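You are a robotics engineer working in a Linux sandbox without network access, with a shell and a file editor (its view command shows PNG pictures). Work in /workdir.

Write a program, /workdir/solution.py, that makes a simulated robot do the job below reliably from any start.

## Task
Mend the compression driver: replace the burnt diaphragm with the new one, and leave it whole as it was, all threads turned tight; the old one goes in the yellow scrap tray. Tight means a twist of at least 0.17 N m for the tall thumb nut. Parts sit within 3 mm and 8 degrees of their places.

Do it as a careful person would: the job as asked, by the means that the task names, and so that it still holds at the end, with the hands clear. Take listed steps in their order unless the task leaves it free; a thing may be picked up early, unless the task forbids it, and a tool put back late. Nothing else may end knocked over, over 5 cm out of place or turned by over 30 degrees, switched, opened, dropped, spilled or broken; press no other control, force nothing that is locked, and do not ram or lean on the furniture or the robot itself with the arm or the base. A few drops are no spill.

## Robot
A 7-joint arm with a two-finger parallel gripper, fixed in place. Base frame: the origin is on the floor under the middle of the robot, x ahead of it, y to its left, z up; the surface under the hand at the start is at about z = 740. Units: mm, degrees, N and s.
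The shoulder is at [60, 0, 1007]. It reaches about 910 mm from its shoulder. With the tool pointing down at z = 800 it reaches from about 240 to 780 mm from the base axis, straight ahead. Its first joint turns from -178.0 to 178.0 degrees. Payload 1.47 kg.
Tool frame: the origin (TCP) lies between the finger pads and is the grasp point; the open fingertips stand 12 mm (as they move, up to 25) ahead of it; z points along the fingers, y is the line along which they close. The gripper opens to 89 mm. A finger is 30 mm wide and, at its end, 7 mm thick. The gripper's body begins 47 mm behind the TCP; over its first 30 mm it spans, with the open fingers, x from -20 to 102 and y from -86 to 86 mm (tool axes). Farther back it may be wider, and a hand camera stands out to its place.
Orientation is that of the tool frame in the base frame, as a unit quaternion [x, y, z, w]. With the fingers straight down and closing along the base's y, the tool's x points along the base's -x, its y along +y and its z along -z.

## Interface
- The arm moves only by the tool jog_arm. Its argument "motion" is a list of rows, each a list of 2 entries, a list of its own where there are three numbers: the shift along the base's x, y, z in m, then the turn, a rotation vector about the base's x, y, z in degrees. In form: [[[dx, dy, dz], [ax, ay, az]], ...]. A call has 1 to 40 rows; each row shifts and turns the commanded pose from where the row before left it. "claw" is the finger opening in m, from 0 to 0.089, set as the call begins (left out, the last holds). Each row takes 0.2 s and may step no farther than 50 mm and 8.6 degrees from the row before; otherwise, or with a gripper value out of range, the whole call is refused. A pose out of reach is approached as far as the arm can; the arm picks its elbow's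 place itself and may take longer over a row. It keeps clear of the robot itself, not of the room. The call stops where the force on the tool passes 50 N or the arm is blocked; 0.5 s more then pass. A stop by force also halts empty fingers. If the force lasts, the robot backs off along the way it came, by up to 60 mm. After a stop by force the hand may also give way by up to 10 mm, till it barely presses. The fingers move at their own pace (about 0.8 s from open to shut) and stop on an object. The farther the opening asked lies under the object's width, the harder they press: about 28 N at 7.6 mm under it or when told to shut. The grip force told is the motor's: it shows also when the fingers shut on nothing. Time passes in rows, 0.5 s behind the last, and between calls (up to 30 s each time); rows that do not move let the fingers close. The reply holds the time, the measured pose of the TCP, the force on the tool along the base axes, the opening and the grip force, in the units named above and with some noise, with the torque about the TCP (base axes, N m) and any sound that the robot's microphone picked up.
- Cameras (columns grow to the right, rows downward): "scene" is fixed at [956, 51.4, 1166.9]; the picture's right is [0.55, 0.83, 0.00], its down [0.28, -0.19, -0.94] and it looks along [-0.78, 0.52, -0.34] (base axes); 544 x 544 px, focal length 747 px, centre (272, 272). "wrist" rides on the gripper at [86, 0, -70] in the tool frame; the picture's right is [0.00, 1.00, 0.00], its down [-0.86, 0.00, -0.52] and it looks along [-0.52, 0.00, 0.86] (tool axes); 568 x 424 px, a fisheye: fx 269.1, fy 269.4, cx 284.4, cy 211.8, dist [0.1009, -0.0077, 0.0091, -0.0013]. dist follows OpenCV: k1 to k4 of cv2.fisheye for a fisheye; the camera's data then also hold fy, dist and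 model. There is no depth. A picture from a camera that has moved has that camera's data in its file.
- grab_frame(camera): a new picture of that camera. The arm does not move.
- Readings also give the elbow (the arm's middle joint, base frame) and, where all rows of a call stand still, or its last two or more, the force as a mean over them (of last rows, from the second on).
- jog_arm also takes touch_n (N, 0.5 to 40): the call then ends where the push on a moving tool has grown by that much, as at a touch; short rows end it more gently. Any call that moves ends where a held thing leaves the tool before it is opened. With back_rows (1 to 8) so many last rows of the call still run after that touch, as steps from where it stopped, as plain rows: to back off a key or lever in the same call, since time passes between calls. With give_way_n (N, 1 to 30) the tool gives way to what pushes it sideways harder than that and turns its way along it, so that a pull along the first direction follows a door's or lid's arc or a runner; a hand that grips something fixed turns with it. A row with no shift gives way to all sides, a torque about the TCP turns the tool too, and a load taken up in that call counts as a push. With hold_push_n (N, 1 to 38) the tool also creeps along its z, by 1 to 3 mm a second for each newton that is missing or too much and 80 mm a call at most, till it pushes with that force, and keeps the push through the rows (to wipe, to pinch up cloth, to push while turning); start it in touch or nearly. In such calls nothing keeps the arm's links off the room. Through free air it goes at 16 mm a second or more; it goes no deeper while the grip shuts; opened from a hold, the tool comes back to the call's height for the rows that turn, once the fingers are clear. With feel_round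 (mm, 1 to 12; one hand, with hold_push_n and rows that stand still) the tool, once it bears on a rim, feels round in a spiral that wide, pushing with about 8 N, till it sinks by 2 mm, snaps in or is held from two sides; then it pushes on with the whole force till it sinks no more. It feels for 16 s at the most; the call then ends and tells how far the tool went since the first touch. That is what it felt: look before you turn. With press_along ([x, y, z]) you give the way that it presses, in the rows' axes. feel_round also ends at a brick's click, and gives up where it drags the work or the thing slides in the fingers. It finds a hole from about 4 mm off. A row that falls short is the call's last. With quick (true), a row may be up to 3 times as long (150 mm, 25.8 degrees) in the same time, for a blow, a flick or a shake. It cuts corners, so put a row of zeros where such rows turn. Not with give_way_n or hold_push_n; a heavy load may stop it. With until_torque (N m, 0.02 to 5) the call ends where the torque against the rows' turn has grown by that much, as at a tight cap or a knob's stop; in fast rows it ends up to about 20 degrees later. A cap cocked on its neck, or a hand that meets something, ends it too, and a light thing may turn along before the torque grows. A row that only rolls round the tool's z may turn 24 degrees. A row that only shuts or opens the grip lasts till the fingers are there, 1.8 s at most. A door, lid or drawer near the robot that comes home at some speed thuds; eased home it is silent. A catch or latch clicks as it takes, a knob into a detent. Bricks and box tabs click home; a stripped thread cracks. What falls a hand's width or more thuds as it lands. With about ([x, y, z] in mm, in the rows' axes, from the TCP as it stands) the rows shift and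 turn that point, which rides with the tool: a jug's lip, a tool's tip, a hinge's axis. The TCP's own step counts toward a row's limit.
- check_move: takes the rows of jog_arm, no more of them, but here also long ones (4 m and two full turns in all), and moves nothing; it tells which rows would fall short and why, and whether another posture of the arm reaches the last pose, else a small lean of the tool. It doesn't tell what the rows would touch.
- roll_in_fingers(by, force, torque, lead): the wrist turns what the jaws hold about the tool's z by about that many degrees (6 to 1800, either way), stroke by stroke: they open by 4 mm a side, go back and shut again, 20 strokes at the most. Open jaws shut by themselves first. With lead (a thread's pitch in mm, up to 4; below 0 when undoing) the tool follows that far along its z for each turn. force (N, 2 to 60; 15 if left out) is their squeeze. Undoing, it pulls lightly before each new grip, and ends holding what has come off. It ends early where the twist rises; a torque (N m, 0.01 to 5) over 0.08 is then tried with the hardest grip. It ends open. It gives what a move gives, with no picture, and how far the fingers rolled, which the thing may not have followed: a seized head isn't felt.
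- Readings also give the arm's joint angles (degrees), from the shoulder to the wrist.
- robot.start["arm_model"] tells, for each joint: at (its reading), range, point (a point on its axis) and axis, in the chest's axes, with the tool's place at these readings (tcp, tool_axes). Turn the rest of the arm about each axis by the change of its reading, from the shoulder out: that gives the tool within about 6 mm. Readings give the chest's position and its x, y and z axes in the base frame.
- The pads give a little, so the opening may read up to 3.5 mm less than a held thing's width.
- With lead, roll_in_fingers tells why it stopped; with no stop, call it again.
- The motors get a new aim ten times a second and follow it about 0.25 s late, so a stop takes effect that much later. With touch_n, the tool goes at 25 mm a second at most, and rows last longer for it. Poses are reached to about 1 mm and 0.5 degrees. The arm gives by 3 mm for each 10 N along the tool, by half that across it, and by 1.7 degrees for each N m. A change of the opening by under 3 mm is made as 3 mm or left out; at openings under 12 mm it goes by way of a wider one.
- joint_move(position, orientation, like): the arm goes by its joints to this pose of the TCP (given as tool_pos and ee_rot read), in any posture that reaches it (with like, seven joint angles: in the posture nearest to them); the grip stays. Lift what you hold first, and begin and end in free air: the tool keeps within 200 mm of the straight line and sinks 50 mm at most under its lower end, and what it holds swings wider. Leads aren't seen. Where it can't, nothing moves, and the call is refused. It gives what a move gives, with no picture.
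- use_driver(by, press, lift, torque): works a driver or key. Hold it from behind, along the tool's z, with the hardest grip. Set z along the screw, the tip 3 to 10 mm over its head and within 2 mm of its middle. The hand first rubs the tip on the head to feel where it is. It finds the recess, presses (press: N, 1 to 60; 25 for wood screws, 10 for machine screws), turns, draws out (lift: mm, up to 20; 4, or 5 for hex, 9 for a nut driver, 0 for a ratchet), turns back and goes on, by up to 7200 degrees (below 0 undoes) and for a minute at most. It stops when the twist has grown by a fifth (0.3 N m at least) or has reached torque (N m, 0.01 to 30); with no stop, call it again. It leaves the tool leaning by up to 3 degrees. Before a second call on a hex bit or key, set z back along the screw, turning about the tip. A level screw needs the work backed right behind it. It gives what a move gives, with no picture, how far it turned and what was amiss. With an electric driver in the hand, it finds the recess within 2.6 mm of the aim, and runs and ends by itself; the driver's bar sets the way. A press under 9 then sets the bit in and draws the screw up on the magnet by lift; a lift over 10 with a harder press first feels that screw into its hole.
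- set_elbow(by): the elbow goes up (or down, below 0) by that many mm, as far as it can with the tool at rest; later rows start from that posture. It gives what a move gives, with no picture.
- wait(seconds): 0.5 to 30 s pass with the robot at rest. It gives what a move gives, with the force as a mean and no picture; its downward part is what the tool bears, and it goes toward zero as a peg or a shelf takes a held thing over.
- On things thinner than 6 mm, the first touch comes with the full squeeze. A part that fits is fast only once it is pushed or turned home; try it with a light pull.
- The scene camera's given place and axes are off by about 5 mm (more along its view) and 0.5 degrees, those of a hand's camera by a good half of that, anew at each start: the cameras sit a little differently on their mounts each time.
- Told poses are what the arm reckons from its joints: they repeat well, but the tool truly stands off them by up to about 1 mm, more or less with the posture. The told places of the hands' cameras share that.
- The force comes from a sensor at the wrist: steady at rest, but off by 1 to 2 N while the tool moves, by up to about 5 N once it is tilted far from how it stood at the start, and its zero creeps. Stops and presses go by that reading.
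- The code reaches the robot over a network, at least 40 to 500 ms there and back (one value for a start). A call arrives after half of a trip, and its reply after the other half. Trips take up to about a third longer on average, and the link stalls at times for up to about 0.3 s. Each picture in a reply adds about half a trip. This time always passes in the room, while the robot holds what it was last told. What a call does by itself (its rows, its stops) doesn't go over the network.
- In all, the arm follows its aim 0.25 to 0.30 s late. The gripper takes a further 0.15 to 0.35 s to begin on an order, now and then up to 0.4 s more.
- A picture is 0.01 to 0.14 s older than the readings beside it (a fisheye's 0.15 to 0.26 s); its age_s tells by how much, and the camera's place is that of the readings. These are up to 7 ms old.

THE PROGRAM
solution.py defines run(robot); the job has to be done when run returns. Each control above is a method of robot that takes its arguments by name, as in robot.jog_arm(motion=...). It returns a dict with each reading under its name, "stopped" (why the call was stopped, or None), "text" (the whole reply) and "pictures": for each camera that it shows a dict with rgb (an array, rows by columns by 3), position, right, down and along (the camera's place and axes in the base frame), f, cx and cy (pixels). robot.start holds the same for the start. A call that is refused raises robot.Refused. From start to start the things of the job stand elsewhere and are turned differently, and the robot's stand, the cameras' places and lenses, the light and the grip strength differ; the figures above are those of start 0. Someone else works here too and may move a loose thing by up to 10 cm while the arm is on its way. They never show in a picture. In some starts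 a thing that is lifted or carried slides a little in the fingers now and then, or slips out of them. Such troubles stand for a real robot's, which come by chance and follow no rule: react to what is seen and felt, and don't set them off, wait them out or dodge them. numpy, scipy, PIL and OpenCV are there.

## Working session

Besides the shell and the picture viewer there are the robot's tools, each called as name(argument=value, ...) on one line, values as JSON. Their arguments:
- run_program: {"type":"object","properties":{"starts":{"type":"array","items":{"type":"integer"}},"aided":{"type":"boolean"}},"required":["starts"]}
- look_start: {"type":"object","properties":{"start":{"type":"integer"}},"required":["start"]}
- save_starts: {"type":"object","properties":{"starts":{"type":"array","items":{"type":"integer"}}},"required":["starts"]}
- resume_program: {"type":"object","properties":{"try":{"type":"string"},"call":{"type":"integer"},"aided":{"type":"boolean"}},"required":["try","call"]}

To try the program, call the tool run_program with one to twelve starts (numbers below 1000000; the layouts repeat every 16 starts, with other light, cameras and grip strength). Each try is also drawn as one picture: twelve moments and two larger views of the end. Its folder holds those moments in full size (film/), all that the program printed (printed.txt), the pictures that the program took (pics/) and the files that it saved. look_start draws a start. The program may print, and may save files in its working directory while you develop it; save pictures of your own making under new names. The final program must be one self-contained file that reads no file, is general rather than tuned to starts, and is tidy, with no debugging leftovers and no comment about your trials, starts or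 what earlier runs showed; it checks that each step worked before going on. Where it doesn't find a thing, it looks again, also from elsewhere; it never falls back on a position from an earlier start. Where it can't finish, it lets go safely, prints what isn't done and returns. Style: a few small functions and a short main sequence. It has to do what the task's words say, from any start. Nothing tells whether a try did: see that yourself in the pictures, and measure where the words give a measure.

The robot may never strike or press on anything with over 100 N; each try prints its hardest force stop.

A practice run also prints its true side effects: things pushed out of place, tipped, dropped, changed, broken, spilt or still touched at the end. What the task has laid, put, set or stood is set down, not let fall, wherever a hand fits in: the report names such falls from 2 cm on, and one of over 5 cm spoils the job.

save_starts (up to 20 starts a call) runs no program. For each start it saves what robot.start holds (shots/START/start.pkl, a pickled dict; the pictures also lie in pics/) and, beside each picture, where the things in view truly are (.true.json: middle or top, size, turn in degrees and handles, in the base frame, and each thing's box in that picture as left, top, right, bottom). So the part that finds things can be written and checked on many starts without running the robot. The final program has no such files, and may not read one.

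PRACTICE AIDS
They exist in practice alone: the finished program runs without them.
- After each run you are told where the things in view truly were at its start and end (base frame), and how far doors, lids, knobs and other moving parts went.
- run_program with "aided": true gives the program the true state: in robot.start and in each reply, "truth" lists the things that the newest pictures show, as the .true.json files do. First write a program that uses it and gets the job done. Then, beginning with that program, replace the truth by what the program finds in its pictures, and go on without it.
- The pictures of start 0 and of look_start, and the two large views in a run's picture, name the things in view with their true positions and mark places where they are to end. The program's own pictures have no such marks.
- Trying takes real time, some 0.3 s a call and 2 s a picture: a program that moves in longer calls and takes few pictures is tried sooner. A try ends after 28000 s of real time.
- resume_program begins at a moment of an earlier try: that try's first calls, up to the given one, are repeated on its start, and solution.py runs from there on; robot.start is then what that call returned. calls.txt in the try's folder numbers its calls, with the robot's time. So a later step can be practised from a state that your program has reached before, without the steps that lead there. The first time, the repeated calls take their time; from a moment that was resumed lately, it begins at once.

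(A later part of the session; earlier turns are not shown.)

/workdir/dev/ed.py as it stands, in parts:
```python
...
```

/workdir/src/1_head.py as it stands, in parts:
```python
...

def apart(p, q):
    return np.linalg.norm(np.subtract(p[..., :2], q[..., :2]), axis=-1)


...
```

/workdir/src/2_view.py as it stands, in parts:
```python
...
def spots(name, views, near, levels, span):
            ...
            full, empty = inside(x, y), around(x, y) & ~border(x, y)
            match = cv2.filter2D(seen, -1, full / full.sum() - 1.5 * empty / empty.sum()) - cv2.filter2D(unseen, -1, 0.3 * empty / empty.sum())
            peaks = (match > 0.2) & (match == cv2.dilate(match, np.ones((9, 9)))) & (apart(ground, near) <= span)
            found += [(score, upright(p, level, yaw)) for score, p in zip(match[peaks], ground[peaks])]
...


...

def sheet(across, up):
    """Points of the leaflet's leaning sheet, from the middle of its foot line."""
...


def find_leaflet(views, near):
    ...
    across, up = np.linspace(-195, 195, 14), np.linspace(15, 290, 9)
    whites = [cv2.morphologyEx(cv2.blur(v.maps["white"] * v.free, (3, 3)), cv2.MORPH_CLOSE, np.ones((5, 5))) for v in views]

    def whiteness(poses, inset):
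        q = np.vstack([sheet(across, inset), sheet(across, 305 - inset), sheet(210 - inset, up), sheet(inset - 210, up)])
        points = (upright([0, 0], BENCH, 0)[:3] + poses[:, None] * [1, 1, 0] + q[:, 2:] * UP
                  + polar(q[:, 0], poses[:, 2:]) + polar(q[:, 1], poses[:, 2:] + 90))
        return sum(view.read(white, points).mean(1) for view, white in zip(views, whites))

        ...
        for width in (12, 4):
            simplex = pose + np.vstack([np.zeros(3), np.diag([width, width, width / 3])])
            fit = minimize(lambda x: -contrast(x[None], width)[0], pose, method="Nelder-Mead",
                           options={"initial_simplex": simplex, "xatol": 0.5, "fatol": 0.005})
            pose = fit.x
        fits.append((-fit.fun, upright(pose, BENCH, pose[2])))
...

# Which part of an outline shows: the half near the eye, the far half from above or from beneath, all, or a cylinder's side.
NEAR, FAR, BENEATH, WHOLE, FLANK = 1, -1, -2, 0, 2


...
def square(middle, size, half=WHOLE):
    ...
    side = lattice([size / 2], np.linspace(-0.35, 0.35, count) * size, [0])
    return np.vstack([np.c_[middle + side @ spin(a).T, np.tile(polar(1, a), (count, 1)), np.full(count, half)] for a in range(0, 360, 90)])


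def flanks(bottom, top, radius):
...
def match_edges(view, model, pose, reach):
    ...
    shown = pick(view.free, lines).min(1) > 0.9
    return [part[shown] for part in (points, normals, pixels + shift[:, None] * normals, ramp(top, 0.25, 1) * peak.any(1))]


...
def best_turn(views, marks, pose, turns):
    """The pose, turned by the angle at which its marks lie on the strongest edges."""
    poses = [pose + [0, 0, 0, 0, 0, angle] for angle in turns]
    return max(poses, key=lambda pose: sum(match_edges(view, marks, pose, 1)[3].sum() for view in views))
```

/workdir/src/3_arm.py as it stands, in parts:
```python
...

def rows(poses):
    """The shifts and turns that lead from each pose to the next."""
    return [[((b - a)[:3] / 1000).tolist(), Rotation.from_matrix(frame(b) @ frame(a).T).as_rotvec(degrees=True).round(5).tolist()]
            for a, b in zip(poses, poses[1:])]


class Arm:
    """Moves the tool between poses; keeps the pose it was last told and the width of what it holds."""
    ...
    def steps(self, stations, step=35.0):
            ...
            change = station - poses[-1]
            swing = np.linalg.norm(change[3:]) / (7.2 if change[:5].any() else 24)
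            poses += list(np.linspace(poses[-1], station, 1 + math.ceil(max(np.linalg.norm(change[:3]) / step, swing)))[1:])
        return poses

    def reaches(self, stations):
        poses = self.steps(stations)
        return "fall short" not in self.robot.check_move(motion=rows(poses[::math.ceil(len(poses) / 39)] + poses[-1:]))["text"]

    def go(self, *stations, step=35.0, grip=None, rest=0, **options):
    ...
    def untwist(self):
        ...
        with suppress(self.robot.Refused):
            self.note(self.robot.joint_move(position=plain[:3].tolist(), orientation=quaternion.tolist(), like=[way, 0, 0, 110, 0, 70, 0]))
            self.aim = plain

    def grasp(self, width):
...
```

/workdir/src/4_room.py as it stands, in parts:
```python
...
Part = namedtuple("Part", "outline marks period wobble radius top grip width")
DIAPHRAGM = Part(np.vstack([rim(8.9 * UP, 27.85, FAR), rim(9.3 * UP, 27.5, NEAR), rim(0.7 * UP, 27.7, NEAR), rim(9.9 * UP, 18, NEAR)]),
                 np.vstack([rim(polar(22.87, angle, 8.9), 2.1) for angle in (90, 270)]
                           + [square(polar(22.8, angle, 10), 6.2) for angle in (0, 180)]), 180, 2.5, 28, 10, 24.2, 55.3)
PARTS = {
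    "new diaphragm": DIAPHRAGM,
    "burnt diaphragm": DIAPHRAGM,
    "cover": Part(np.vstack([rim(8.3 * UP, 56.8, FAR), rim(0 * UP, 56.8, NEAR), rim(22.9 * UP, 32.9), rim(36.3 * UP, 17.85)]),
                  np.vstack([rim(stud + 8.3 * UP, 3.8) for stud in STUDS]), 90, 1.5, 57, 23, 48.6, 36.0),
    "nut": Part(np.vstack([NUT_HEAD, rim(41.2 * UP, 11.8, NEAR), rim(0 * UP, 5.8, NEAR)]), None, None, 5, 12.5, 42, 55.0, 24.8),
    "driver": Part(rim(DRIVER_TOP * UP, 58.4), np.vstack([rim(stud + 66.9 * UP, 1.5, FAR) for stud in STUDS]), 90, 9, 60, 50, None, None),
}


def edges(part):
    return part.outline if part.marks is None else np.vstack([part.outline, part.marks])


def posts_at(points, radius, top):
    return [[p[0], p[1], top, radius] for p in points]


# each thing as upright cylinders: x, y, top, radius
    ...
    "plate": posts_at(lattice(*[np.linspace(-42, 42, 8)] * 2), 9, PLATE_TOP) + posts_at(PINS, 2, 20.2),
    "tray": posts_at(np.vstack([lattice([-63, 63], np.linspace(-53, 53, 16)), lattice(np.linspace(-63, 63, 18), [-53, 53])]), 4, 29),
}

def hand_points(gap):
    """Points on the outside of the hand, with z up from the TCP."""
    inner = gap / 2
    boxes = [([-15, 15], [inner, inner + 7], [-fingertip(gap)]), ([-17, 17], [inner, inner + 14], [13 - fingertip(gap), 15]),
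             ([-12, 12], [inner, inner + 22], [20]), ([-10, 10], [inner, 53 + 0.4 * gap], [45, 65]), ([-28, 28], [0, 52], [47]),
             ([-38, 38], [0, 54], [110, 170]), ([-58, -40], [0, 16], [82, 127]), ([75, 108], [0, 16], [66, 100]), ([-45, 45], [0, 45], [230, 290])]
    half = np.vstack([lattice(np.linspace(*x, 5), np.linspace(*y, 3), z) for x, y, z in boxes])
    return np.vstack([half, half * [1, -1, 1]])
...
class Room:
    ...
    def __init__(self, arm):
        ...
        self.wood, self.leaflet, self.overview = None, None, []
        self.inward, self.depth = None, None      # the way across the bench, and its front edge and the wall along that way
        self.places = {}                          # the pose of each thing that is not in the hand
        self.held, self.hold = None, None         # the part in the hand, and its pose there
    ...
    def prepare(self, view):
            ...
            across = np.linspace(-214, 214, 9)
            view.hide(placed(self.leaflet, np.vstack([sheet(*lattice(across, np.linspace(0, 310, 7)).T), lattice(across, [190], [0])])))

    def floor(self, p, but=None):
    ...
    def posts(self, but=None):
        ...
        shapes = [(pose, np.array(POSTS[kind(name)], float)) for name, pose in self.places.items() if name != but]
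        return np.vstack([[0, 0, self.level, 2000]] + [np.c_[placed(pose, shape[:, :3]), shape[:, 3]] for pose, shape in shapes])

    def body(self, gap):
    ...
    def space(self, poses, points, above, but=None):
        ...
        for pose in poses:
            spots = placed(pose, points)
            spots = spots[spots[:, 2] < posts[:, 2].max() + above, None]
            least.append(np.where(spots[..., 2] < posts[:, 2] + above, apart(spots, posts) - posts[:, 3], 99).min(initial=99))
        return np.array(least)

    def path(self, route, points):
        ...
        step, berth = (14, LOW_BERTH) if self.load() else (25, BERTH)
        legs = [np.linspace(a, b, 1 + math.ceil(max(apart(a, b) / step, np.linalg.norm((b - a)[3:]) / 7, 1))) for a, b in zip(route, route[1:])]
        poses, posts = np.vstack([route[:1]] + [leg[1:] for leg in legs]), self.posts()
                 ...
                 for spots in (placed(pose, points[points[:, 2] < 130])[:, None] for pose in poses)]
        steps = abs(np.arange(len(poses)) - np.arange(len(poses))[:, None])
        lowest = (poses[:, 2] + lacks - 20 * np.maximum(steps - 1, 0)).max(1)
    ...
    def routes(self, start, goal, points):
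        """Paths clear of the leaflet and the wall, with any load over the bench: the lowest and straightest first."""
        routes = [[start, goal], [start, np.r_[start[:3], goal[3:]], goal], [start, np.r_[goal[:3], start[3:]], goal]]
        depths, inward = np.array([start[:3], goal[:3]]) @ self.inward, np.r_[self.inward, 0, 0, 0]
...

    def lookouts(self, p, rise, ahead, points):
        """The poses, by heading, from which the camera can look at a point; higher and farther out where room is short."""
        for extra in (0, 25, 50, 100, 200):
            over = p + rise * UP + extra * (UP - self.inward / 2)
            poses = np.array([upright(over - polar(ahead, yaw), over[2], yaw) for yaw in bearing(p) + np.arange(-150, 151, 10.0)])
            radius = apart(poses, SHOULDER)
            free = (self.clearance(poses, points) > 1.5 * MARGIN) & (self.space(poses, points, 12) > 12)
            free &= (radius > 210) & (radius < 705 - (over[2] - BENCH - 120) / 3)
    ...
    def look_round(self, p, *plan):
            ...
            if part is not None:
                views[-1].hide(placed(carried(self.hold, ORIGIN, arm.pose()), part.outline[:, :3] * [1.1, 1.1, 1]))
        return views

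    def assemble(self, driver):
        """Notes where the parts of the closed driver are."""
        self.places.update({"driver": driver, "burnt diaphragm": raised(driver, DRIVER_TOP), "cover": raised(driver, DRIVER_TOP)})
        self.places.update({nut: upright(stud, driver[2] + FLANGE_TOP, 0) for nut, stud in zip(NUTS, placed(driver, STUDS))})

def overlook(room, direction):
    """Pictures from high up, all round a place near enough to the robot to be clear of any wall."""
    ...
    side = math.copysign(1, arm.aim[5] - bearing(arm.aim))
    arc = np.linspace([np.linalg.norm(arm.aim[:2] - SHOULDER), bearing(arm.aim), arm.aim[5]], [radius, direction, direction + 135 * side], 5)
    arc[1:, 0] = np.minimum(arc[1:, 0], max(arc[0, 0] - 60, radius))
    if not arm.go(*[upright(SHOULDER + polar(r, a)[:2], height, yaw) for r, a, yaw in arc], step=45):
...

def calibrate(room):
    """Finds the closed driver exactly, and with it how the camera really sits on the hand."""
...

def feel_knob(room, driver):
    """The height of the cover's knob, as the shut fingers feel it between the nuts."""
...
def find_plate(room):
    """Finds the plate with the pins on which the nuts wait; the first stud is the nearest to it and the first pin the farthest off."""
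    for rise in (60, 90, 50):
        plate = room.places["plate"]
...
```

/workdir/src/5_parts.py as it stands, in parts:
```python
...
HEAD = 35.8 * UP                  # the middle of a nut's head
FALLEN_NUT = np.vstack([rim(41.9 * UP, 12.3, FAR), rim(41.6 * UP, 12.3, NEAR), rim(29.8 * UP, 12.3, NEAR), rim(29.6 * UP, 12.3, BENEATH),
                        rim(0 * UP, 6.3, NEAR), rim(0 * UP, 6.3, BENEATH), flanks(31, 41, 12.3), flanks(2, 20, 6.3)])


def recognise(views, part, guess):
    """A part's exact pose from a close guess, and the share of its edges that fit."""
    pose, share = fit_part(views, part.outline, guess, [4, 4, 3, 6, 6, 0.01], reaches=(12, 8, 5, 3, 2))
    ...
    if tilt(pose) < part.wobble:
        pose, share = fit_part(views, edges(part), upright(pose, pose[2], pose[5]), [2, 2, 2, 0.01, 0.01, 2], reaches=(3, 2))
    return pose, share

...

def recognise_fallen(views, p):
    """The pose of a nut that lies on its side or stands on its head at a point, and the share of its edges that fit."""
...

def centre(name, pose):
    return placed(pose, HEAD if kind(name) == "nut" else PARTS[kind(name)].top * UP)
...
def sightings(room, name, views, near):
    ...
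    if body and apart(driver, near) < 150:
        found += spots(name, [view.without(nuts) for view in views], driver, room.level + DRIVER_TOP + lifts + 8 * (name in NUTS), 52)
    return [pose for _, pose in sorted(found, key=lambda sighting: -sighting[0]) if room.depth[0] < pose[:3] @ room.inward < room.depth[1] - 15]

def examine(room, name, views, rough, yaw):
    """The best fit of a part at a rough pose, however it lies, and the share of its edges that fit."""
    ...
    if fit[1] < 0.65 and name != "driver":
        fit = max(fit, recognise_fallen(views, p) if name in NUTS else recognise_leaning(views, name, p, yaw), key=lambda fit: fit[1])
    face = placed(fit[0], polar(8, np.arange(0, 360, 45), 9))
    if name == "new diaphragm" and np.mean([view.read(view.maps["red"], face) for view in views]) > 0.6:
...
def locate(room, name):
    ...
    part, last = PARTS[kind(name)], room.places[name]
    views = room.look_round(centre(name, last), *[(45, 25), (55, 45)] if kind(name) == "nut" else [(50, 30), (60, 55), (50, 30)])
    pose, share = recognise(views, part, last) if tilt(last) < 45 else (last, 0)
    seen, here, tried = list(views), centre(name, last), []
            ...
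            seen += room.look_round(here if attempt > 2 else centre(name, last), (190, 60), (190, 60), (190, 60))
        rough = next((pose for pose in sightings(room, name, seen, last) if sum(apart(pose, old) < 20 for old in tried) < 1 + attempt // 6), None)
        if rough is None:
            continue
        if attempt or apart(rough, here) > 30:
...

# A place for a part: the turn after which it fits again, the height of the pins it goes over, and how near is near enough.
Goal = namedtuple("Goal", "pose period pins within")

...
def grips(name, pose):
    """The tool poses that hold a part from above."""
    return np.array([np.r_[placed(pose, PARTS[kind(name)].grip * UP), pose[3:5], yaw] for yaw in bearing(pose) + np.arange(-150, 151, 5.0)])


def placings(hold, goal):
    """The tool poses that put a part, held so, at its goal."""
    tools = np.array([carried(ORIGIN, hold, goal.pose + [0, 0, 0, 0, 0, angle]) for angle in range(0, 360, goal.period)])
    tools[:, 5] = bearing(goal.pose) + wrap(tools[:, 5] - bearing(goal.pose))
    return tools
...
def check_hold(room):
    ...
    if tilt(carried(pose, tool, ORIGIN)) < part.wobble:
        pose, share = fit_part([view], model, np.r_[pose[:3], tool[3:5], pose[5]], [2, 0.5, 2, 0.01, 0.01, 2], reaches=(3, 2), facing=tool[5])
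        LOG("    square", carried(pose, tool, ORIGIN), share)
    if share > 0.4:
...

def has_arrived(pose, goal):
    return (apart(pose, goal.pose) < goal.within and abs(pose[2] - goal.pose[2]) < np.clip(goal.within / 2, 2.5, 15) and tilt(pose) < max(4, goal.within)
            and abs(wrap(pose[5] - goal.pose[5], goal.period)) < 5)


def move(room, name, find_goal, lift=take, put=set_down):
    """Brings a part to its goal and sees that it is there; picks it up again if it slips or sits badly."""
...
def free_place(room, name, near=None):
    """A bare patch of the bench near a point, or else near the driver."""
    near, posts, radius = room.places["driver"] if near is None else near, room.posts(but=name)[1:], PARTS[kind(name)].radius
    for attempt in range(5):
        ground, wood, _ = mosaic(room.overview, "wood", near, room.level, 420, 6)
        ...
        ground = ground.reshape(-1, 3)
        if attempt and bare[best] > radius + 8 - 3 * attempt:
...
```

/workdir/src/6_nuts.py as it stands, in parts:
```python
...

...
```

View /workdir/runs/030_start150/film.png

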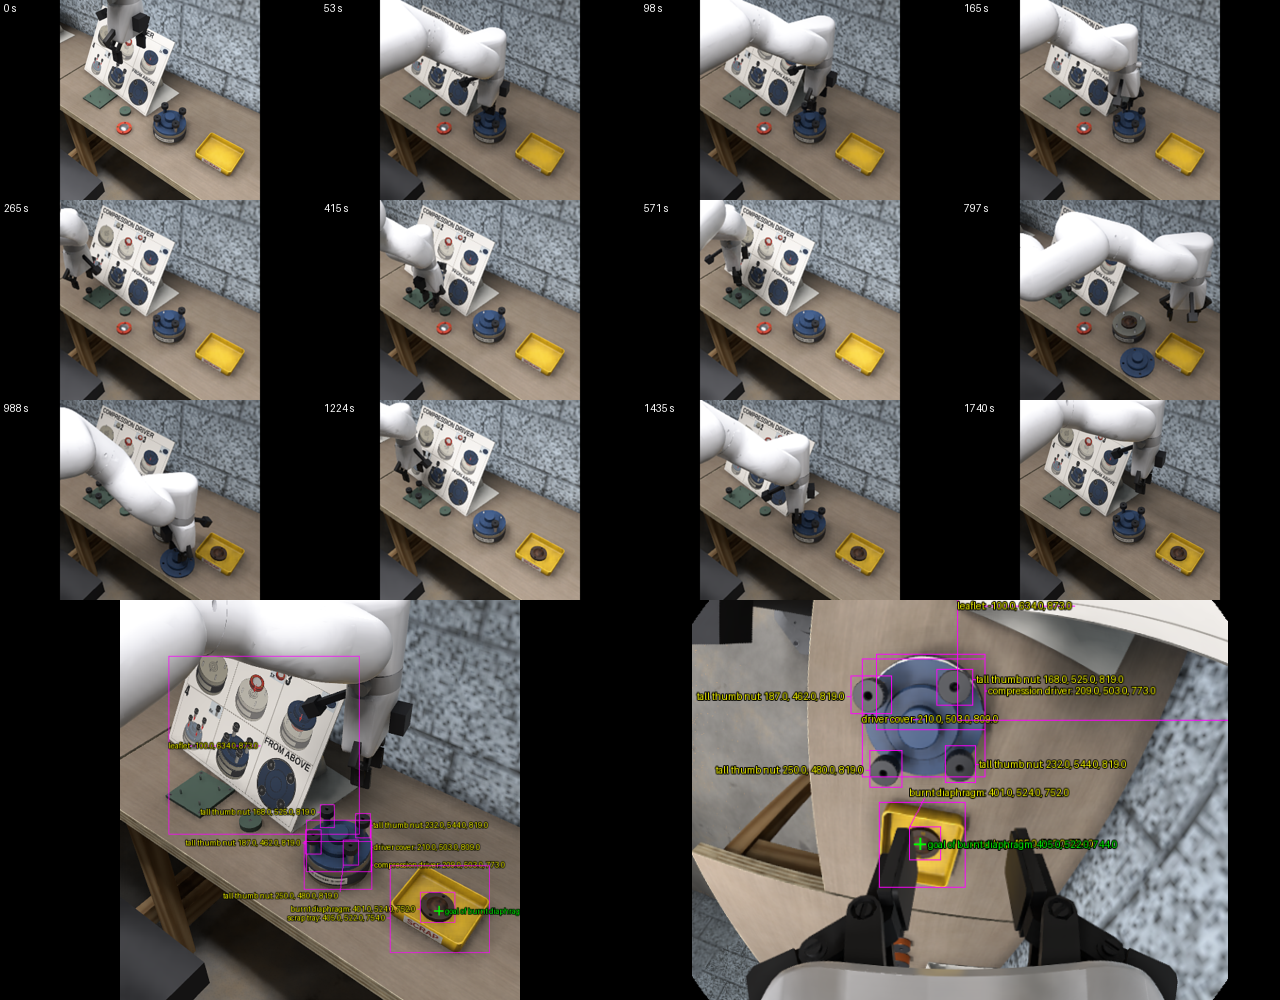

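```bash
cd /workdir && cat > /tmp/t3.py <<'EOF'
exec(open('/workdir/dev/lib.py').read())
import re
ims=[]
for d in sys.argv[1:]:
    L=open(d+'/log.txt').read().split('\n')
    for key,idx in (('## locate burnt diaphragm',0),('## seat',0),('## locate new diaphragm',-1)):
        i=[k for k,l in enumerate(L) if l.startswith(key)][idx]
        n=[int(l.split()[0]) for l in L[:i] if ' picture' in l][-1]
        pose=np.array(list(map(float,re.findall(r'\[([^]]*)\]',L[i])[-1].split())))
        room=pickle.load(open(d+'/room03.pkl','rb'))
        v=pk(d+'/v%03d.pkl'%n,room['mount'])
        s=np.arange(-45,45,0.22); g=placed(upright(pose,pose[2]+(9 if 'seat' not in key else 2),room['places']['driver'][5]),lattice(s,s,[0])).reshape(len(s),-1,3)
        ims.append((255*(np.clip(v.read(v.rgb,g),0,255)/255)**.7).astype(np.uint8))
sheet_of(ims,3)
EOF
python3 /tmp/t3.py runs/030_start136 runs/030_start141 runs/030_start140
```

```text
(no output)
```

View /workdir/pics/a.png

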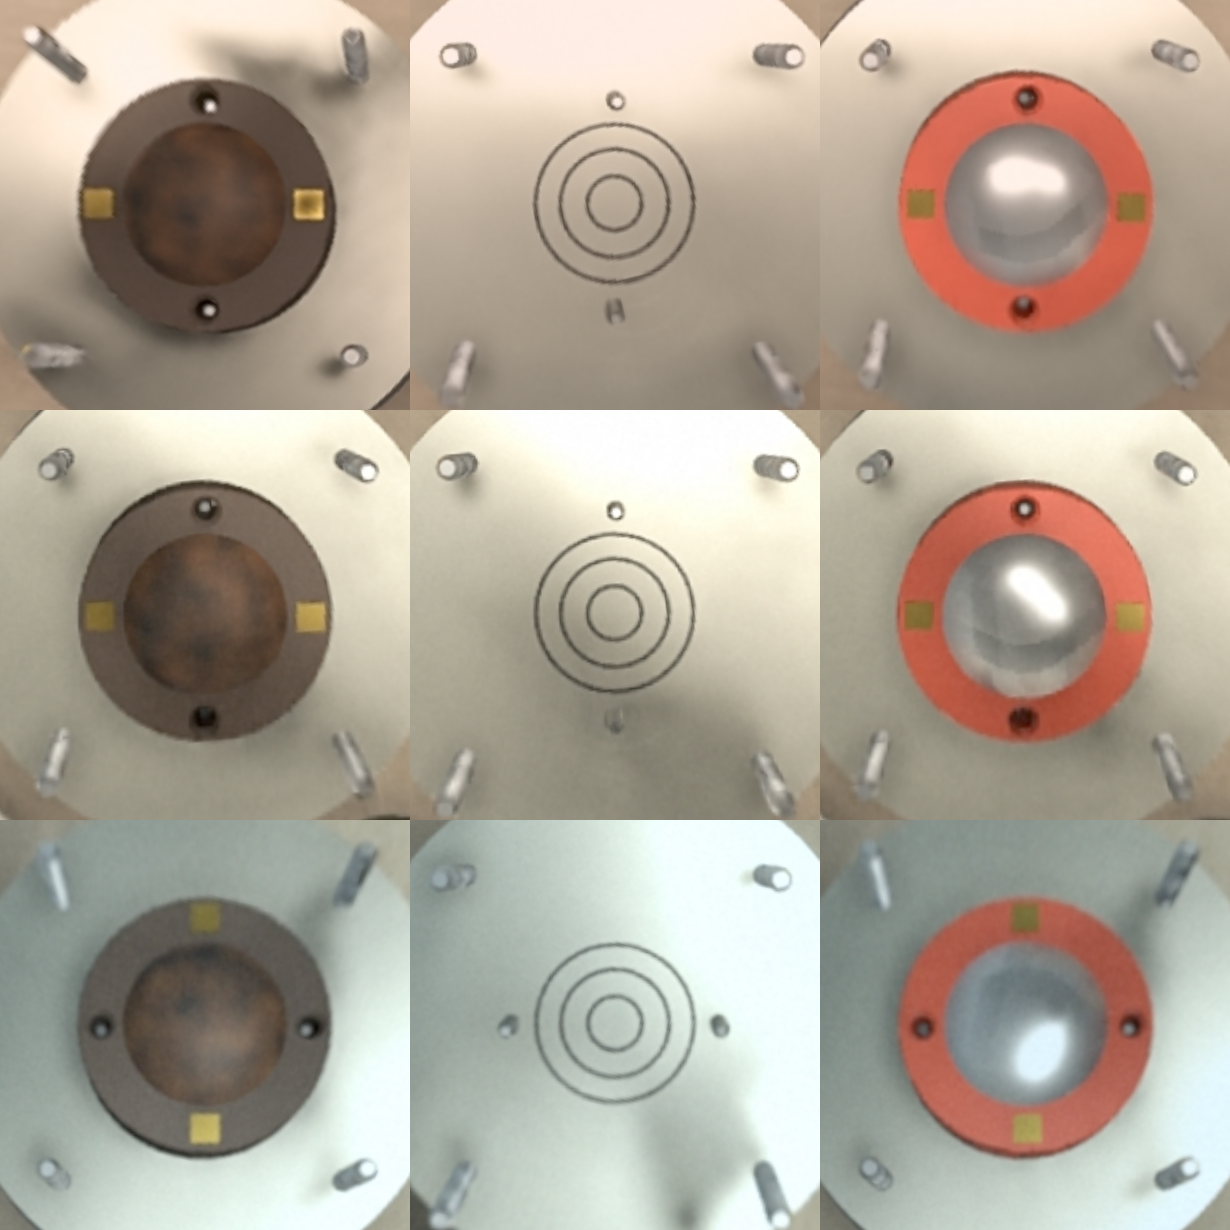

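```bash
cd /workdir && cp -r src src_030
cat > dev/final.sh <<'EOF'
#!/bin/bash
# tidy build: no LOG lines, no wrapper
cd /workdir; cat src/[1-9]*.py | grep -v -E '^\s*LOG\(' > ${1:-solution.py}; python3 -m py_compile ${1:-solution.py} && wc -l ${1:-solution.py}; grep -n -E 'LOG|save\(|traceback' ${1:-solution.py}
EOF
chmod +x dev/final.sh; dev/final.sh /tmp/final.py; awk '{l=length($0); if(l>120)a++; if(l>130)b++; if(l>140)c++} END{print a,b,c}' /tmp/final.py; grep -n -E '^.{121,}$' src/*.py | grep -v 'LOG(' | cut -d: -f1,2 | tr '\n' ' ' | sed 's/src\///g'
```

```text
1375 /tmp/final.py
54 28 12
2_view.py:140 2_view.py:159 2_view.py:162 2_view.py:188 2_view.py:202 2_view.py:229 3_arm.py:10 3_arm.py:42 3_arm.py:47 3_arm.py:93 4_room.py:21 4_room.py:27 4_room.py:29 4_room.py:30 4_room.py:51 4_room.py:58 4_room.py:59 4_room.py:60 4_room.py:77 4_room.py:94 4_room.py:104 4_room.py:129 4_room.py:138 4_room.py:200 4_room.py:203 4_room.py:231 4_room.py:232 4_room.py:239 4_room.py:307 4_room.py:308 4_room.py:335 5_parts.py:6 5_parts.py:17 5_parts.py:30 5_parts.py:31 5_parts.py:41 5_parts.py:43 5_parts.py:44 5_parts.py:45 5_parts.py:64 5_parts.py:65 5_parts.py:73 5_parts.py:83 5_parts.py:93 5_parts.py:110 5_parts.py:127 5_parts.py:132 5_parts.py:177 5_parts.py:220 5_parts.py:253 5_parts.py:263 7_fallen.py:9 7_fallen.py:12 7_fallen.py:20 
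```

```bash
cd /workdir && cat > /tmp/e4.py <<'EOF'
exec(open('/workdir/dev/ed.py').read())
# ---- view
sub(V, '''            match = cv2.filter2D(seen, -1, full / full.sum() - 1.5 * empty / empty.sum()) - cv2.filter2D(unseen, -1, 0.3 * empty / empty.sum())
''', '''            full, empty = full / full.sum(), empty / empty.sum()
            match = cv2.filter2D(seen, -1, full - 1.5 * empty) - cv2.filter2D(unseen, -1, 0.3 * empty)
''')
sub(V, '''    whites = [cv2.morphologyEx(cv2.blur(v.maps["white"] * v.free, (3, 3)), cv2.MORPH_CLOSE, np.ones((5, 5))) for v in views]
''', '''    whites = [cv2.morphologyEx(cv2.blur(view.maps["white"] * view.free, (3, 3)), cv2.MORPH_CLOSE, np.ones((5, 5)))
              for view in views]
''')
sub(V, '''        q = np.vstack([sheet(across, inset), sheet(across, 305 - inset), sheet(210 - inset, up), sheet(inset - 210, up)])
        points = (upright([0, 0], BENCH, 0)[:3] + poses[:, None] * [1, 1, 0] + q[:, 2:] * UP
                  + polar(q[:, 0], poses[:, 2:]) + polar(q[:, 1], poses[:, 2:] + 90))
''', '''        x, y, z = np.vstack([sheet(across, inset), sheet(across, 305 - inset),
                             sheet(210 - inset, up), sheet(inset - 210, up)]).T
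        points = poses[:, None] * [1, 1, 0] + polar(x, poses[:, 2:], BENCH + z) + polar(y, poses[:, 2:] + 90)
''')
sub(V, '''# Which part of an outline shows: the half near the eye, the far half from above or from beneath, all, or a cylinder's side.
''', '''# Which part of an outline shows: the half near the eye, the far half from above or from beneath,
# all of it, or a cylinder's side.
''')
sub(V, '''    return np.vstack([np.c_[middle + side @ spin(a).T, np.tile(polar(1, a), (count, 1)), np.full(count, half)] for a in range(0, 360, 90)])
''', '''    return np.vstack([np.c_[middle + side @ spin(a).T, np.tile(polar(1, a), (count, 1)), np.full(count, half)]
                      for a in range(0, 360, 90)])
''')
sub(V, '''    return [part[shown] for part in (points, normals, pixels + shift[:, None] * normals, ramp(top, 0.25, 1) * peak.any(1))]
''', '''    targets, weights = pixels + shift[:, None] * normals, ramp(top, 0.25, 1) * peak.any(1)
    return points[shown], normals[shown], targets[shown], weights[shown]
''')
# ---- arm
between(A, "def rows(poses):", "class Arm:", '''def rows(poses):
    """The shifts and turns that lead from each pose to the next."""
    turns = [Rotation.from_matrix(frame(b) @ frame(a).T).as_rotvec(degrees=True) for a, b in zip(poses, poses[1:])]
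    return np.stack([np.diff(poses, axis=0)[:, :3] / 1000, np.round(turns, 5)], 1).tolist()


''')
sub(A, '''            swing = np.linalg.norm(change[3:]) / (7.2 if change[:5].any() else 24)
            poses += list(np.linspace(poses[-1], station, 1 + math.ceil(max(np.linalg.norm(change[:3]) / step, swing)))[1:])
''', '''            count = max(np.linalg.norm(change[:3]) / step, np.linalg.norm(change[3:]) / (7.2 if change[:5].any() else 24))
            poses += list(np.linspace(poses[-1], station, 1 + math.ceil(count))[1:])
'''.replace("count = max(np.linalg.norm(change[:3]) / step, np.linalg.norm(change[3:]) / (7.2 if change[:5].any() else 24))",
 "angle = 7.2 if change[:5].any() else 24\n            count = max(np.linalg.norm(change[:3]) / step, np.linalg.norm(change[3:]) / angle)"))
sub(A, '''        return "fall short" not in self.robot.check_move(motion=rows(poses[::math.ceil(len(poses) / 39)] + poses[-1:]))["text"]
''', '''        motion = rows(poses[::math.ceil(len(poses) / 39)] + poses[-1:])
        return "fall short" not in self.robot.check_move(motion=motion)["text"]
''')
sub(A, '''            self.note(self.robot.joint_move(position=plain[:3].tolist(), orientation=quaternion.tolist(), like=[way, 0, 0, 110, 0, 70, 0]))
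''', '''            self.note(self.robot.joint_move(position=plain[:3].tolist(), orientation=quaternion.tolist(),
                                            like=[way, 0, 0, 110, 0, 70, 0]))
''')
# ---- things
between(R, "DIAPHRAGM = Part(", "def edges(part):", '''DIAPHRAGM = Part(
    outline=np.vstack([rim(8.9 * UP, 27.85, FAR), rim(9.3 * UP, 27.5, NEAR), rim(0.7 * UP, 27.7, NEAR),
                       rim(9.9 * UP, 18, NEAR)]),
    marks=np.vstack([rim(polar(22.87, angle, 8.9), 2.1) for angle in (90, 270)]
                    + [square(polar(22.8, angle, 10), 6.2) for angle in (0, 180)]),
    period=180, wobble=2.5, radius=28, top=10, grip=24.2, width=55.3)
COVER = Part(
    outline=np.vstack([rim(8.3 * UP, 56.8, FAR), rim(0 * UP, 56.8, NEAR), rim(22.9 * UP, 32.9), rim(36.3 * UP, 17.85)]),
    marks=np.vstack([rim(stud + 8.3 * UP, 3.8) for stud in STUDS]),
    period=90, wobble=1.5, radius=57, top=23, grip=48.6, width=36.0)
NUT = Part(
    outline=np.vstack([NUT_HEAD, rim(41.2 * UP, 11.8, NEAR), rim(0 * UP, 5.8, NEAR)]),
    marks=None, period=None, wobble=5, radius=12.5, top=42, grip=55.0, width=24.8)
DRIVER = Part(
    outline=rim(DRIVER_TOP * UP, 58.4),
    marks=np.vstack([rim(stud + 66.9 * UP, 1.5, FAR) for stud in STUDS]),
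    period=90, wobble=9, radius=60, top=50, grip=None, width=None)
PARTS = {"new diaphragm": DIAPHRAGM, "burnt diaphragm": DIAPHRAGM, "cover": COVER, "nut": NUT, "driver": DRIVER}


''')
sub(N, 'NUT = PARTS["nut"]\n', '')
sub(R, '''    "tray": posts_at(np.vstack([lattice([-63, 63], np.linspace(-53, 53, 16)), lattice(np.linspace(-63, 63, 18), [-53, 53])]), 4, 29),
''', '''    "tray": (posts_at(lattice([-63, 63], np.linspace(-53, 53, 16)), 4, 29)
             + posts_at(lattice(np.linspace(-63, 63, 18), [-53, 53]), 4, 29)),
''')
between(R, "    inner = gap / 2\n", "    half = np.vstack(", '''    inner, tip = gap / 2, fingertip(gap)
    boxes = [([-15, 15], [inner, inner + 7], [-tip]),                 # fingertip
             ([-17, 17], [inner, inner + 14], [13 - tip, 15]),        # finger
             ([-12, 12], [inner, inner + 22], [20]),                  # hinge
             ([-10, 10], [inner, 53 + 0.4 * gap], [45, 65]),          # knuckle
             ([-28, 28], [0, 52], [47]),                              # palm
             ([-38, 38], [0, 54], [110, 170]),                        # body
             ([-58, -40], [0, 16], [82, 127]),                        # box on its back
             ([75, 108], [0, 16], [66, 100]),                         # camera
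             ([-45, 45], [0, 45], [230, 290])]                        # wrist
''')
# ---- room
sub(R, '''        self.inward, self.depth = None, None      # the way across the bench, and its front edge and the wall along that way
''', '''        self.inward, self.depth = None, None      # the way across the bench; its front edge and the wall along that way
''')
sub(R, '''            view.hide(placed(self.leaflet, np.vstack([sheet(*lattice(across, np.linspace(0, 310, 7)).T), lattice(across, [190], [0])])))
''', '''            face, foot = sheet(*lattice(across, np.linspace(0, 310, 7)).T), lattice(across, [190], [0])
            view.hide(placed(self.leaflet, np.vstack([face, foot])))
''')
sub(R, '''        return np.vstack([[0, 0, self.level, 2000]] + [np.c_[placed(pose, shape[:, :3]), shape[:, 3]] for pose, shape in shapes])
''', '''        things = [np.c_[placed(pose, shape[:, :3]), shape[:, 3]] for pose, shape in shapes]
        return np.vstack([[0, 0, self.level, 2000]] + things)
''')
sub(R, '''            spots = placed(pose, points)
            spots = spots[spots[:, 2] < posts[:, 2].max() + above, None]
            least.append(np.where(spots[..., 2] < posts[:, 2] + above, apart(spots, posts) - posts[:, 3], 99).min(initial=99))
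''', '''            hand = placed(pose, points)
            hand = hand[hand[:, 2] < posts[:, 2].max() + above, None]
            gaps = np.where(hand[..., 2] < posts[:, 2] + above, apart(hand, posts) - posts[:, 3], 99)
            least.append(gaps.min(initial=99))
''')
between(R, "        legs = [np.linspace(a, b,", "        steps = abs(np.arange", '''        poses, posts = route[:1], self.posts()
        for a, b in zip(route, route[1:]):
            count = max(apart(a, b) / step, np.linalg.norm((b - a)[3:]) / 7, 1)
            poses = np.vstack([poses, np.linspace(a, b, 1 + math.ceil(count))[1:]])
        posts[0, 2] += 6
        lacks = [np.where(apart(hand, posts) < posts[:, 3] + berth, posts[:, 2] + berth - hand[..., 2], -999).max()
                 for hand in (placed(pose, points[points[:, 2] < 130])[:, None] for pose in poses)]
''')
sub(R, '''        """Paths clear of the leaflet and the wall, with any load over the bench: the lowest and straightest first."""
''', '''        """Paths clear of the leaflet and the wall, with any load over the bench; the lowest and straightest first."""
''')
between(R, "    def lookouts(self", "            radius = apart(poses", '''    def lookouts(self, p, rise, ahead, points):
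        """Poses, by heading, from which the camera can look at a point; higher and farther out where room is short."""
        yaws = bearing(p) + np.arange(-150, 151, 10.0)
        for extra in (0, 25, 50, 100, 200):
            over = p + rise * UP + extra * (UP - self.inward / 2)
            poses = np.array([upright(over - polar(ahead, yaw), over[2], yaw) for yaw in yaws])
''')
sub(R, '''                views[-1].hide(placed(carried(self.hold, ORIGIN, arm.pose()), part.outline[:, :3] * [1.1, 1.1, 1]))
''', '''                views[-1].hide(placed(carried(self.hold, ORIGIN, arm.pose()), part.outline[:, :3] * [1.1, 1.1, 1]))
''')
between(R, '        self.places.update({"driver": driver,', "def overlook(", '''        top = raised(driver, DRIVER_TOP)
        self.places.update({"driver": driver, "burnt diaphragm": top, "cover": top.copy()})
        for nut, stud in zip(NUTS, placed(driver, STUDS)):
            self.places[nut] = upright(stud, driver[2] + FLANGE_TOP, 0)


# ---------------------------------------------------------------- finding the things

''')
sub(R, '''    arc = np.linspace([np.linalg.norm(arm.aim[:2] - SHOULDER), bearing(arm.aim), arm.aim[5]], [radius, direction, direction + 135 * side], 5)
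''', '''    now = [apart(arm.aim, SHOULDER), bearing(arm.aim), arm.aim[5]]
    arc = np.linspace(now, [radius, direction, direction + 135 * side], 5)
''')
between(R, "def calibrate(room):", "def feel_knob(", '''def nut_heading(views, driver):
    """The closed driver's rough heading, from where the black heads of its nuts show."""
    heads = STUDS[:, None] + polar(8, np.arange(0, 360, 45), NUT_TOP)

    def blackness(yaw):
        return sum(view.read(view.maps["black"], placed(upright(driver, driver[2], yaw), heads)).sum() for view in views)

    return max(range(0, 90, 3), key=blackness)


def calibrate(room):
    """Finds the closed driver exactly, and with it how the camera really sits on the hand."""
    for rise in (45, 70, 55):
        driver = room.places["driver"]
        views = room.look_round(driver[:3] + NUT_TOP * UP, (rise, 20), (rise + 10, 80), (rise + 55, 5), (rise, 20))
        cover = spot("cover", views, driver, room.level + DRIVER_TOP, 150)
        if cover is None:
            continue
        driver = upright(cover, room.level, nut_heading(views, at(cover, room.level)))
        fit, share = fit_part(views, CLOSED_DRIVER, driver, [10, 10, 10, 0.01, 0.01, 5], room.mount, (12, 8, 5, 3, 2))
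        LOG("calib", driver, fit, share)
        room.assemble(upright(fit, room.level, fit[5]) if share > 0.45 else driver)
        if share > 0.45:
            room.level = feel_knob(room, fit[:6]) - KNOB_TOP
            room.mount = raised(fit[6:], fit[2] - room.level)
            room.assemble(upright(fit, room.level, fit[5]))
            LOG("level", room.level, room.mount)
            return
    raise Trouble("could not make out the driver")


''')
sub(R, '''    """Finds the plate with the pins on which the nuts wait; the first stud is the nearest to it and the first pin the farthest off."""
''', '''    """Finds the plate with the pins on which the nuts wait.

    The first stud is then the one nearest to the plate, and the first pin the one farthest from the driver.
    """
''')
# ---- parts
between(P, "FALLEN_NUT = ", "def recognise(", '''FALLEN_NUT = np.vstack([rim(41.9 * UP, 12.3, FAR), rim(41.6 * UP, 12.3, NEAR), rim(29.8 * UP, 12.3, NEAR),
                        rim(29.6 * UP, 12.3, BENEATH), rim(0 * UP, 6.3, NEAR), rim(0 * UP, 6.3, BENEATH),
                        flanks(31, 41, 12.3), flanks(2, 20, 6.3)])


''')
sub(P, '''        pose, share = fit_part(views, edges(part), upright(pose, pose[2], pose[5]), [2, 2, 2, 0.01, 0.01, 2], reaches=(3, 2))
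''', '''        level = upright(pose, pose[2], pose[5])
        pose, share = fit_part(views, edges(part), level, [2, 2, 2, 0.01, 0.01, 2], reaches=(3, 2))
''')
between(P, "def recognise_fallen(", "def centre(", '''def best_fit(fits):
    return max(fits, key=lambda fit: fit[1])


def recognise_fallen(views, p):
    """The same for a nut that lies on its side or stands on its head at a point."""
    views = [view.matte() for view in views]
    guesses = [(lying(p[:3] + 12 * UP, way), [5, 5, 5, 12, 12, 0.01]) for way in range(0, 360, 24)]
    guesses.append((lying(p[:3] + 6 * UP, 0, 179), [5, 5, 3, 0.01, 0.01, 0.01]))
    return best_fit(fit_part(views, FALLEN_NUT, guess, spread, reaches=(12, 8, 5, 3, 2)) for guess, spread in guesses)


def recognise_leaning(views, name, p, yaw):
    """The same for a diaphragm or the cover that leans on something, which its colour shows roughly first."""
    part, colour = PARTS[kind(name)], LOOKS[kind(name)][0]
    circles = polar(part.radius + np.array([[-7], [-3], [4], [9]]), np.arange(0, 360, 12), 8.5)

    def mismatch(x):
        points = placed(np.r_[x, 0], circles)
        return sum(view.read(view.maps[colour] * view.free, points).mean(1) for view in views) @ [-1, -1, 1, 1]

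    guesses = [leaning(p + part.radius * math.sin(math.radians(lean)) * UP, lean, way, 0)[:5]
               for lean, way in product((20, 55), range(0, 360, 60))]
    fits = sorted((descend(mismatch, guess, 12, 0.01) for guess in guesses), key=lambda fit: fit.fun)
    return best_fit(recognise(views, part, np.r_[fit.x[:3], steeper * fit.x[3:], yaw])
                    for fit, steeper in product(fits[:3], (1, 1.35)))


''')
sub(V, '''            simplex = pose + np.vstack([np.zeros(3), np.diag([width, width, width / 3])])
            fit = minimize(lambda x: -contrast(x[None], width)[0], pose, method="Nelder-Mead",
                           options={"initial_simplex": simplex, "xatol": 0.5, "fatol": 0.005})
''', '''            fit = descend(lambda x: -contrast(x[None], width)[0], pose, [width, width, width / 3], 0.005)
''')
sub(V, '''def sheet(across, up):''', '''def descend(cost, start, steps, tolerance):
    """Searches from a start, with first steps of these sizes, for where a cost is least."""
    simplex = start + steps * np.eye(len(start) + 1, len(start), -1)
    return minimize(cost, start, method="Nelder-Mead",
                    options={"initial_simplex": simplex, "xatol": 0.5, "fatol": tolerance})


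def sheet(across, up):''')
between(P, "        found += spots(name, [view.without(nuts) for", "def examine(", '''        levels = room.level + DRIVER_TOP + lifts + 8 * (name in NUTS)
        found += spots(name, [view.without(nuts) for view in views], driver, levels, 52)
    found.sort(key=lambda sighting: -sighting[0])
    return [pose for _, pose in found if room.depth[0] < pose[:3] @ room.inward < room.depth[1] - 15]


''')
sub(P, '''        fit = max(fit, recognise_fallen(views, p) if name in NUTS else recognise_leaning(views, name, p, yaw), key=lambda fit: fit[1])
''', '''        fit = best_fit([fit, recognise_fallen(views, p) if name in NUTS else recognise_leaning(views, name, p, yaw)])
''')
sub(P, '''    views = room.look_round(centre(name, last), *[(45, 25), (55, 45)] if kind(name) == "nut" else [(50, 30), (60, 55), (50, 30)])
''', '''    plan = [(45, 25), (55, 45)] if name in NUTS else [(50, 30), (60, 55), (50, 30)]
    views = room.look_round(centre(name, last), *plan)
''')
sub(P, '''        rough = next((pose for pose in sightings(room, name, seen, last) if sum(apart(pose, old) < 20 for old in tried) < 1 + attempt // 6), None)
''', '''        rough = next((pose for pose in sightings(room, name, seen, last)
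                      if sum(apart(pose, old) < 20 for old in tried) <= attempt // 6), None)
''')
sub(P, '''# A place for a part: the turn after which it fits again, the height of the pins it goes over, and how near is near enough.
''', '''# A place for a part: the turn after which it fits again, the height of the pins it goes over, how near is near enough.
''')
sub(P, '''    return np.array([np.r_[placed(pose, PARTS[kind(name)].grip * UP), pose[3:5], yaw] for yaw in bearing(pose) + np.arange(-150, 151, 5.0)])
''', '''    position = placed(pose, PARTS[kind(name)].grip * UP)
    return np.array([np.r_[position, pose[3:5], yaw] for yaw in bearing(pose) + np.arange(-150, 151, 5.0)])
''')
sub(P, '''    tools = np.array([carried(ORIGIN, hold, goal.pose + [0, 0, 0, 0, 0, angle]) for angle in range(0, 360, goal.period)])
''', '''    tools = np.array([carried(ORIGIN, hold, spun(goal.pose, angle)) for angle in range(0, 360, goal.period)])
''')
sub(H, '''def apart(p, q):''', '''def spun(pose, by):
    return pose + np.r_[0, 0, 0, 0, 0, by]


def apart(p, q):''')
sub(V, '''    poses = [pose + [0, 0, 0, 0, 0, angle] for angle in turns]''', '''    poses = [spun(pose, angle) for angle in turns]''')
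sub(N, '''nut - [0, 0, 0, 0, 0, angle])''', '''spun(nut, -angle))''')
sub(P, '''        pose, share = fit_part([view], model, np.r_[pose[:3], tool[3:5], pose[5]], [2, 0.5, 2, 0.01, 0.01, 2], reaches=(3, 2), facing=tool[5])
''', '''        pose[3:5] = tool[3:5]
        pose, share = fit_part([view], model, pose, [2, 0.5, 2, 0.01, 0.01, 2], reaches=(3, 2), facing=tool[5])
''')
between(P, "def has_arrived(", "def move(", '''def has_arrived(pose, goal):
    return (apart(pose, goal.pose) < goal.within and abs(pose[2] - goal.pose[2]) < np.clip(goal.within / 2, 2.5, 15)
            and tilt(pose) < max(4, goal.within) and abs(wrap(pose[5] - goal.pose[5], goal.period)) < 5)


''')
sub(P, '''    near, posts, radius = room.places["driver"] if near is None else near, room.posts(but=name)[1:], PARTS[kind(name)].radius
    for attempt in range(5):''', '''    near = room.places["driver"] if near is None else near
    posts, radius, best = room.posts(but=name)[1:], PARTS[kind(name)].radius, None
    for attempt in range(5):''')
sub(P, "if attempt and bare[best] > radius", "if best is not None and bare[best] > radius")
sub(P, '''        best = next(k for k in np.argsort(-score) if room.clearance([upright(ground[k], room.level + 45, bearing(ground[k]) + 90)], hand_points(60)) > 20)
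''', '''        tools = ((k, upright(ground[k], room.level + 45, bearing(ground[k]) + 90)) for k in np.argsort(-score))
        best = next(k for k, tool in tools if room.clearance([tool], hand_points(60)) > 20)
''')
# ---- fallen
between(F, '    """The tool poses that hold a fallen part', "        slant = spin", '''    """The tool poses that hold a fallen part across its round side.

    The hand leans the way that the part does, and is rolled round it.
    """
    pivot, tools = placed(pose, HEAD if name in NUTS else 4.5 * UP), []
    pivot[2] = max(pivot[2], room.floor(pivot, but=name) + 12)
    ways = range(0, 360, 30) if tilt(pose) > 160 else [heading(frame(pose)[:, 2])]
    for way, lean, roll in product(ways, leans, rolls):
''')
sub(F, '''    """The held part's poses at a place, the roomiest first: upright if the hand can lean that far, else tipped so that it lies better."""
''', '''    """The held part's poses at a place, the roomiest first.

    They are upright if the hand can lean that far, else tipped so that the part lies better.
    """
''')
sub(M, '''            LOG("=====", _, room.arm.reply["time_s"]); save(room, "room%02d.pkl" % done)
''', '''            LOG("=====", _, room.arm.reply["time_s"], save(room, "room%02d.pkl" % done) or "")
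''')
EOF
python3 /tmp/e4.py && dev/final.sh /tmp/final.py; grep -n -E '^.{121,}$' /tmp/final.py
```

```text
1450 /tmp/final.py
858:        return sum(view.read(view.maps["black"], placed(upright(driver, driver[2], yaw), heads)).sum() for view in views)
```

```bash
cd /workdir && cat > /tmp/e5.py <<'EOF'
exec(open('/workdir/dev/ed.py').read())
sub(R, '''        return sum(view.read(view.maps["black"], placed(upright(driver, driver[2], yaw), heads)).sum() for view in views)
''', '''        return sum(view.read(view.maps["black"], middle + heads @ spin(yaw).T).sum() for view in views)
''')
sub(R, "def nut_heading(views, driver):", "def nut_heading(views, middle):")
EOF
python3 /tmp/e5.py && dev/final.sh /tmp/final.py; cat > /tmp/t4.py <<'EOF'
import ast,collections,glob,pickle,numpy as np,re
src=open('/tmp/final.py').read(); t=ast.parse(src)
uses=collections.Counter(n.id for n in ast.walk(t) if isinstance(n,ast.Name) and isinstance(n.ctx,ast.Load))+collections.Counter(n.attr for n in ast.walk(t) if isinstance(n,ast.Attribute) and isinstance(n.ctx,ast.Load))
for n in ast.walk(t):
    if isinstance(n,(ast.FunctionDef,ast.ClassDef)) and not uses[n.name]: print('unused def',n.name)
    if isinstance(n,ast.Attribute) and isinstance(n.ctx,ast.Store) and not uses[n.attr]: print('unused attr',n.attr)
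    if isinstance(n,(ast.Import,ast.ImportFrom)):
        for a in n.names:
            if not uses[a.asname or a.name]: print('unused import',a.name)
    if isinstance(n,ast.FunctionDef):
        loads={m.id for m in ast.walk(n) if isinstance(m,ast.Name) and isinstance(m.ctx,ast.Load)}
        for m in ast.walk(n):
            if isinstance(m,ast.Name) and isinstance(m.ctx,ast.Store) and m.id not in loads and m.id!='_': print('unused local',n.name,m.id)
        for a in n.args.args:
            if a.arg not in loads: print('unused arg',n.name,a.arg)
        if n.end_lineno-n.lineno>25: print('long',n.name,n.end_lineno-n.lineno+1)
for n in t.body:
    if isinstance(n,ast.Assign):
        for m in ast.walk(n):
            if isinstance(m,ast.Name) and isinstance(m.ctx,ast.Store) and not uses[m.id]: print('unused const',m.id)
def env(d):
    e={'LOG':lambda *a:None}
    for f in sorted(glob.glob(d+'/*.py')): exec(open(f).read(),e)
    return e
o,n=env('/workdir/src_030'),env('/workdir/src')
P=list(np.random.rand(5,6)*20)
print(np.allclose(o['rows'](P),n['rows'](P)), np.allclose(o['hand_points'](40),n['hand_points'](40)), all(np.allclose(o['POSTS'][k],n['POSTS'][k]) for k in o['POSTS']), np.allclose(o['FALLEN_NUT'],n['FALLEN_NUT']),
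  all(np.allclose(o['edges'](o['PARTS'][k]),n['edges'](n['PARTS'][k])) and o['PARTS'][k][2:]==n['PARTS'][k][2:] for k in o['PARTS']))
class A: gap=70; width=None
res=[]
for e in (o,n):
    d='/workdir/runs/030_start150'; room=e['Room'](A()); vars(room).update(pickle.load(open(d+'/room03.pkl','rb'))); room.overview=[e['View'](*a,room.mount) for a in room.overview]
    for v in room.overview: v.paint(room.wood)
    r=[e['find_leaflet'](room.overview[-4:],np.array([100,450,740.]))]
    for v in room.overview: room.prepare(v)
    r.append(e['spot']('tray',room.overview,room.places['tray'],740,200))
    r.append(np.r_[e['recognise_leaning'](room.overview,'new diaphragm',room.places['new diaphragm'][:3],0)])
    r.append(np.r_[e['recognise_fallen'](room.overview,room.places['nut 1'][:3])])
    rt=next(room.routes(np.array([200,500,880,0,0,50.]),np.array([-100,450,800,0,0,150.]),room.body(70))); r.append(np.array(rt).ravel()); r.append(room.space(rt,room.body(70),30))
    r.append(room.lookouts(room.places['plate'][:3],60,30,room.body(70)).ravel())
    res.append(r)
print([np.allclose(a,b,atol=1e-3) for a,b in zip(*res)]); print(res[0][2],res[1][2])
EOF
python3 /tmp/t4.py
```

```text
1450 /tmp/final.py
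long find_leaflet 27
long fit_part 29
long survey 31
unused local move attempt
unused arg tray_floor name
unused arg diaphragm_seat name
unused arg cover_seat name
unused def run
unused def __init__
unused def __init__
unused def __init__
True True True True True
[True, True, True, True, True, True, True]
[ 7.02771142e+01  4.14146615e+02  7.43137161e+02 -2.81524894e+01
  1.29903844e+01 -5.17186621e+01  4.69525959e-01] [ 7.02771142e+01  4.14146615e+02  7.43137161e+02 -2.81524894e+01
  1.29903844e+01 -5.17186621e+01  4.69525959e-01]
```

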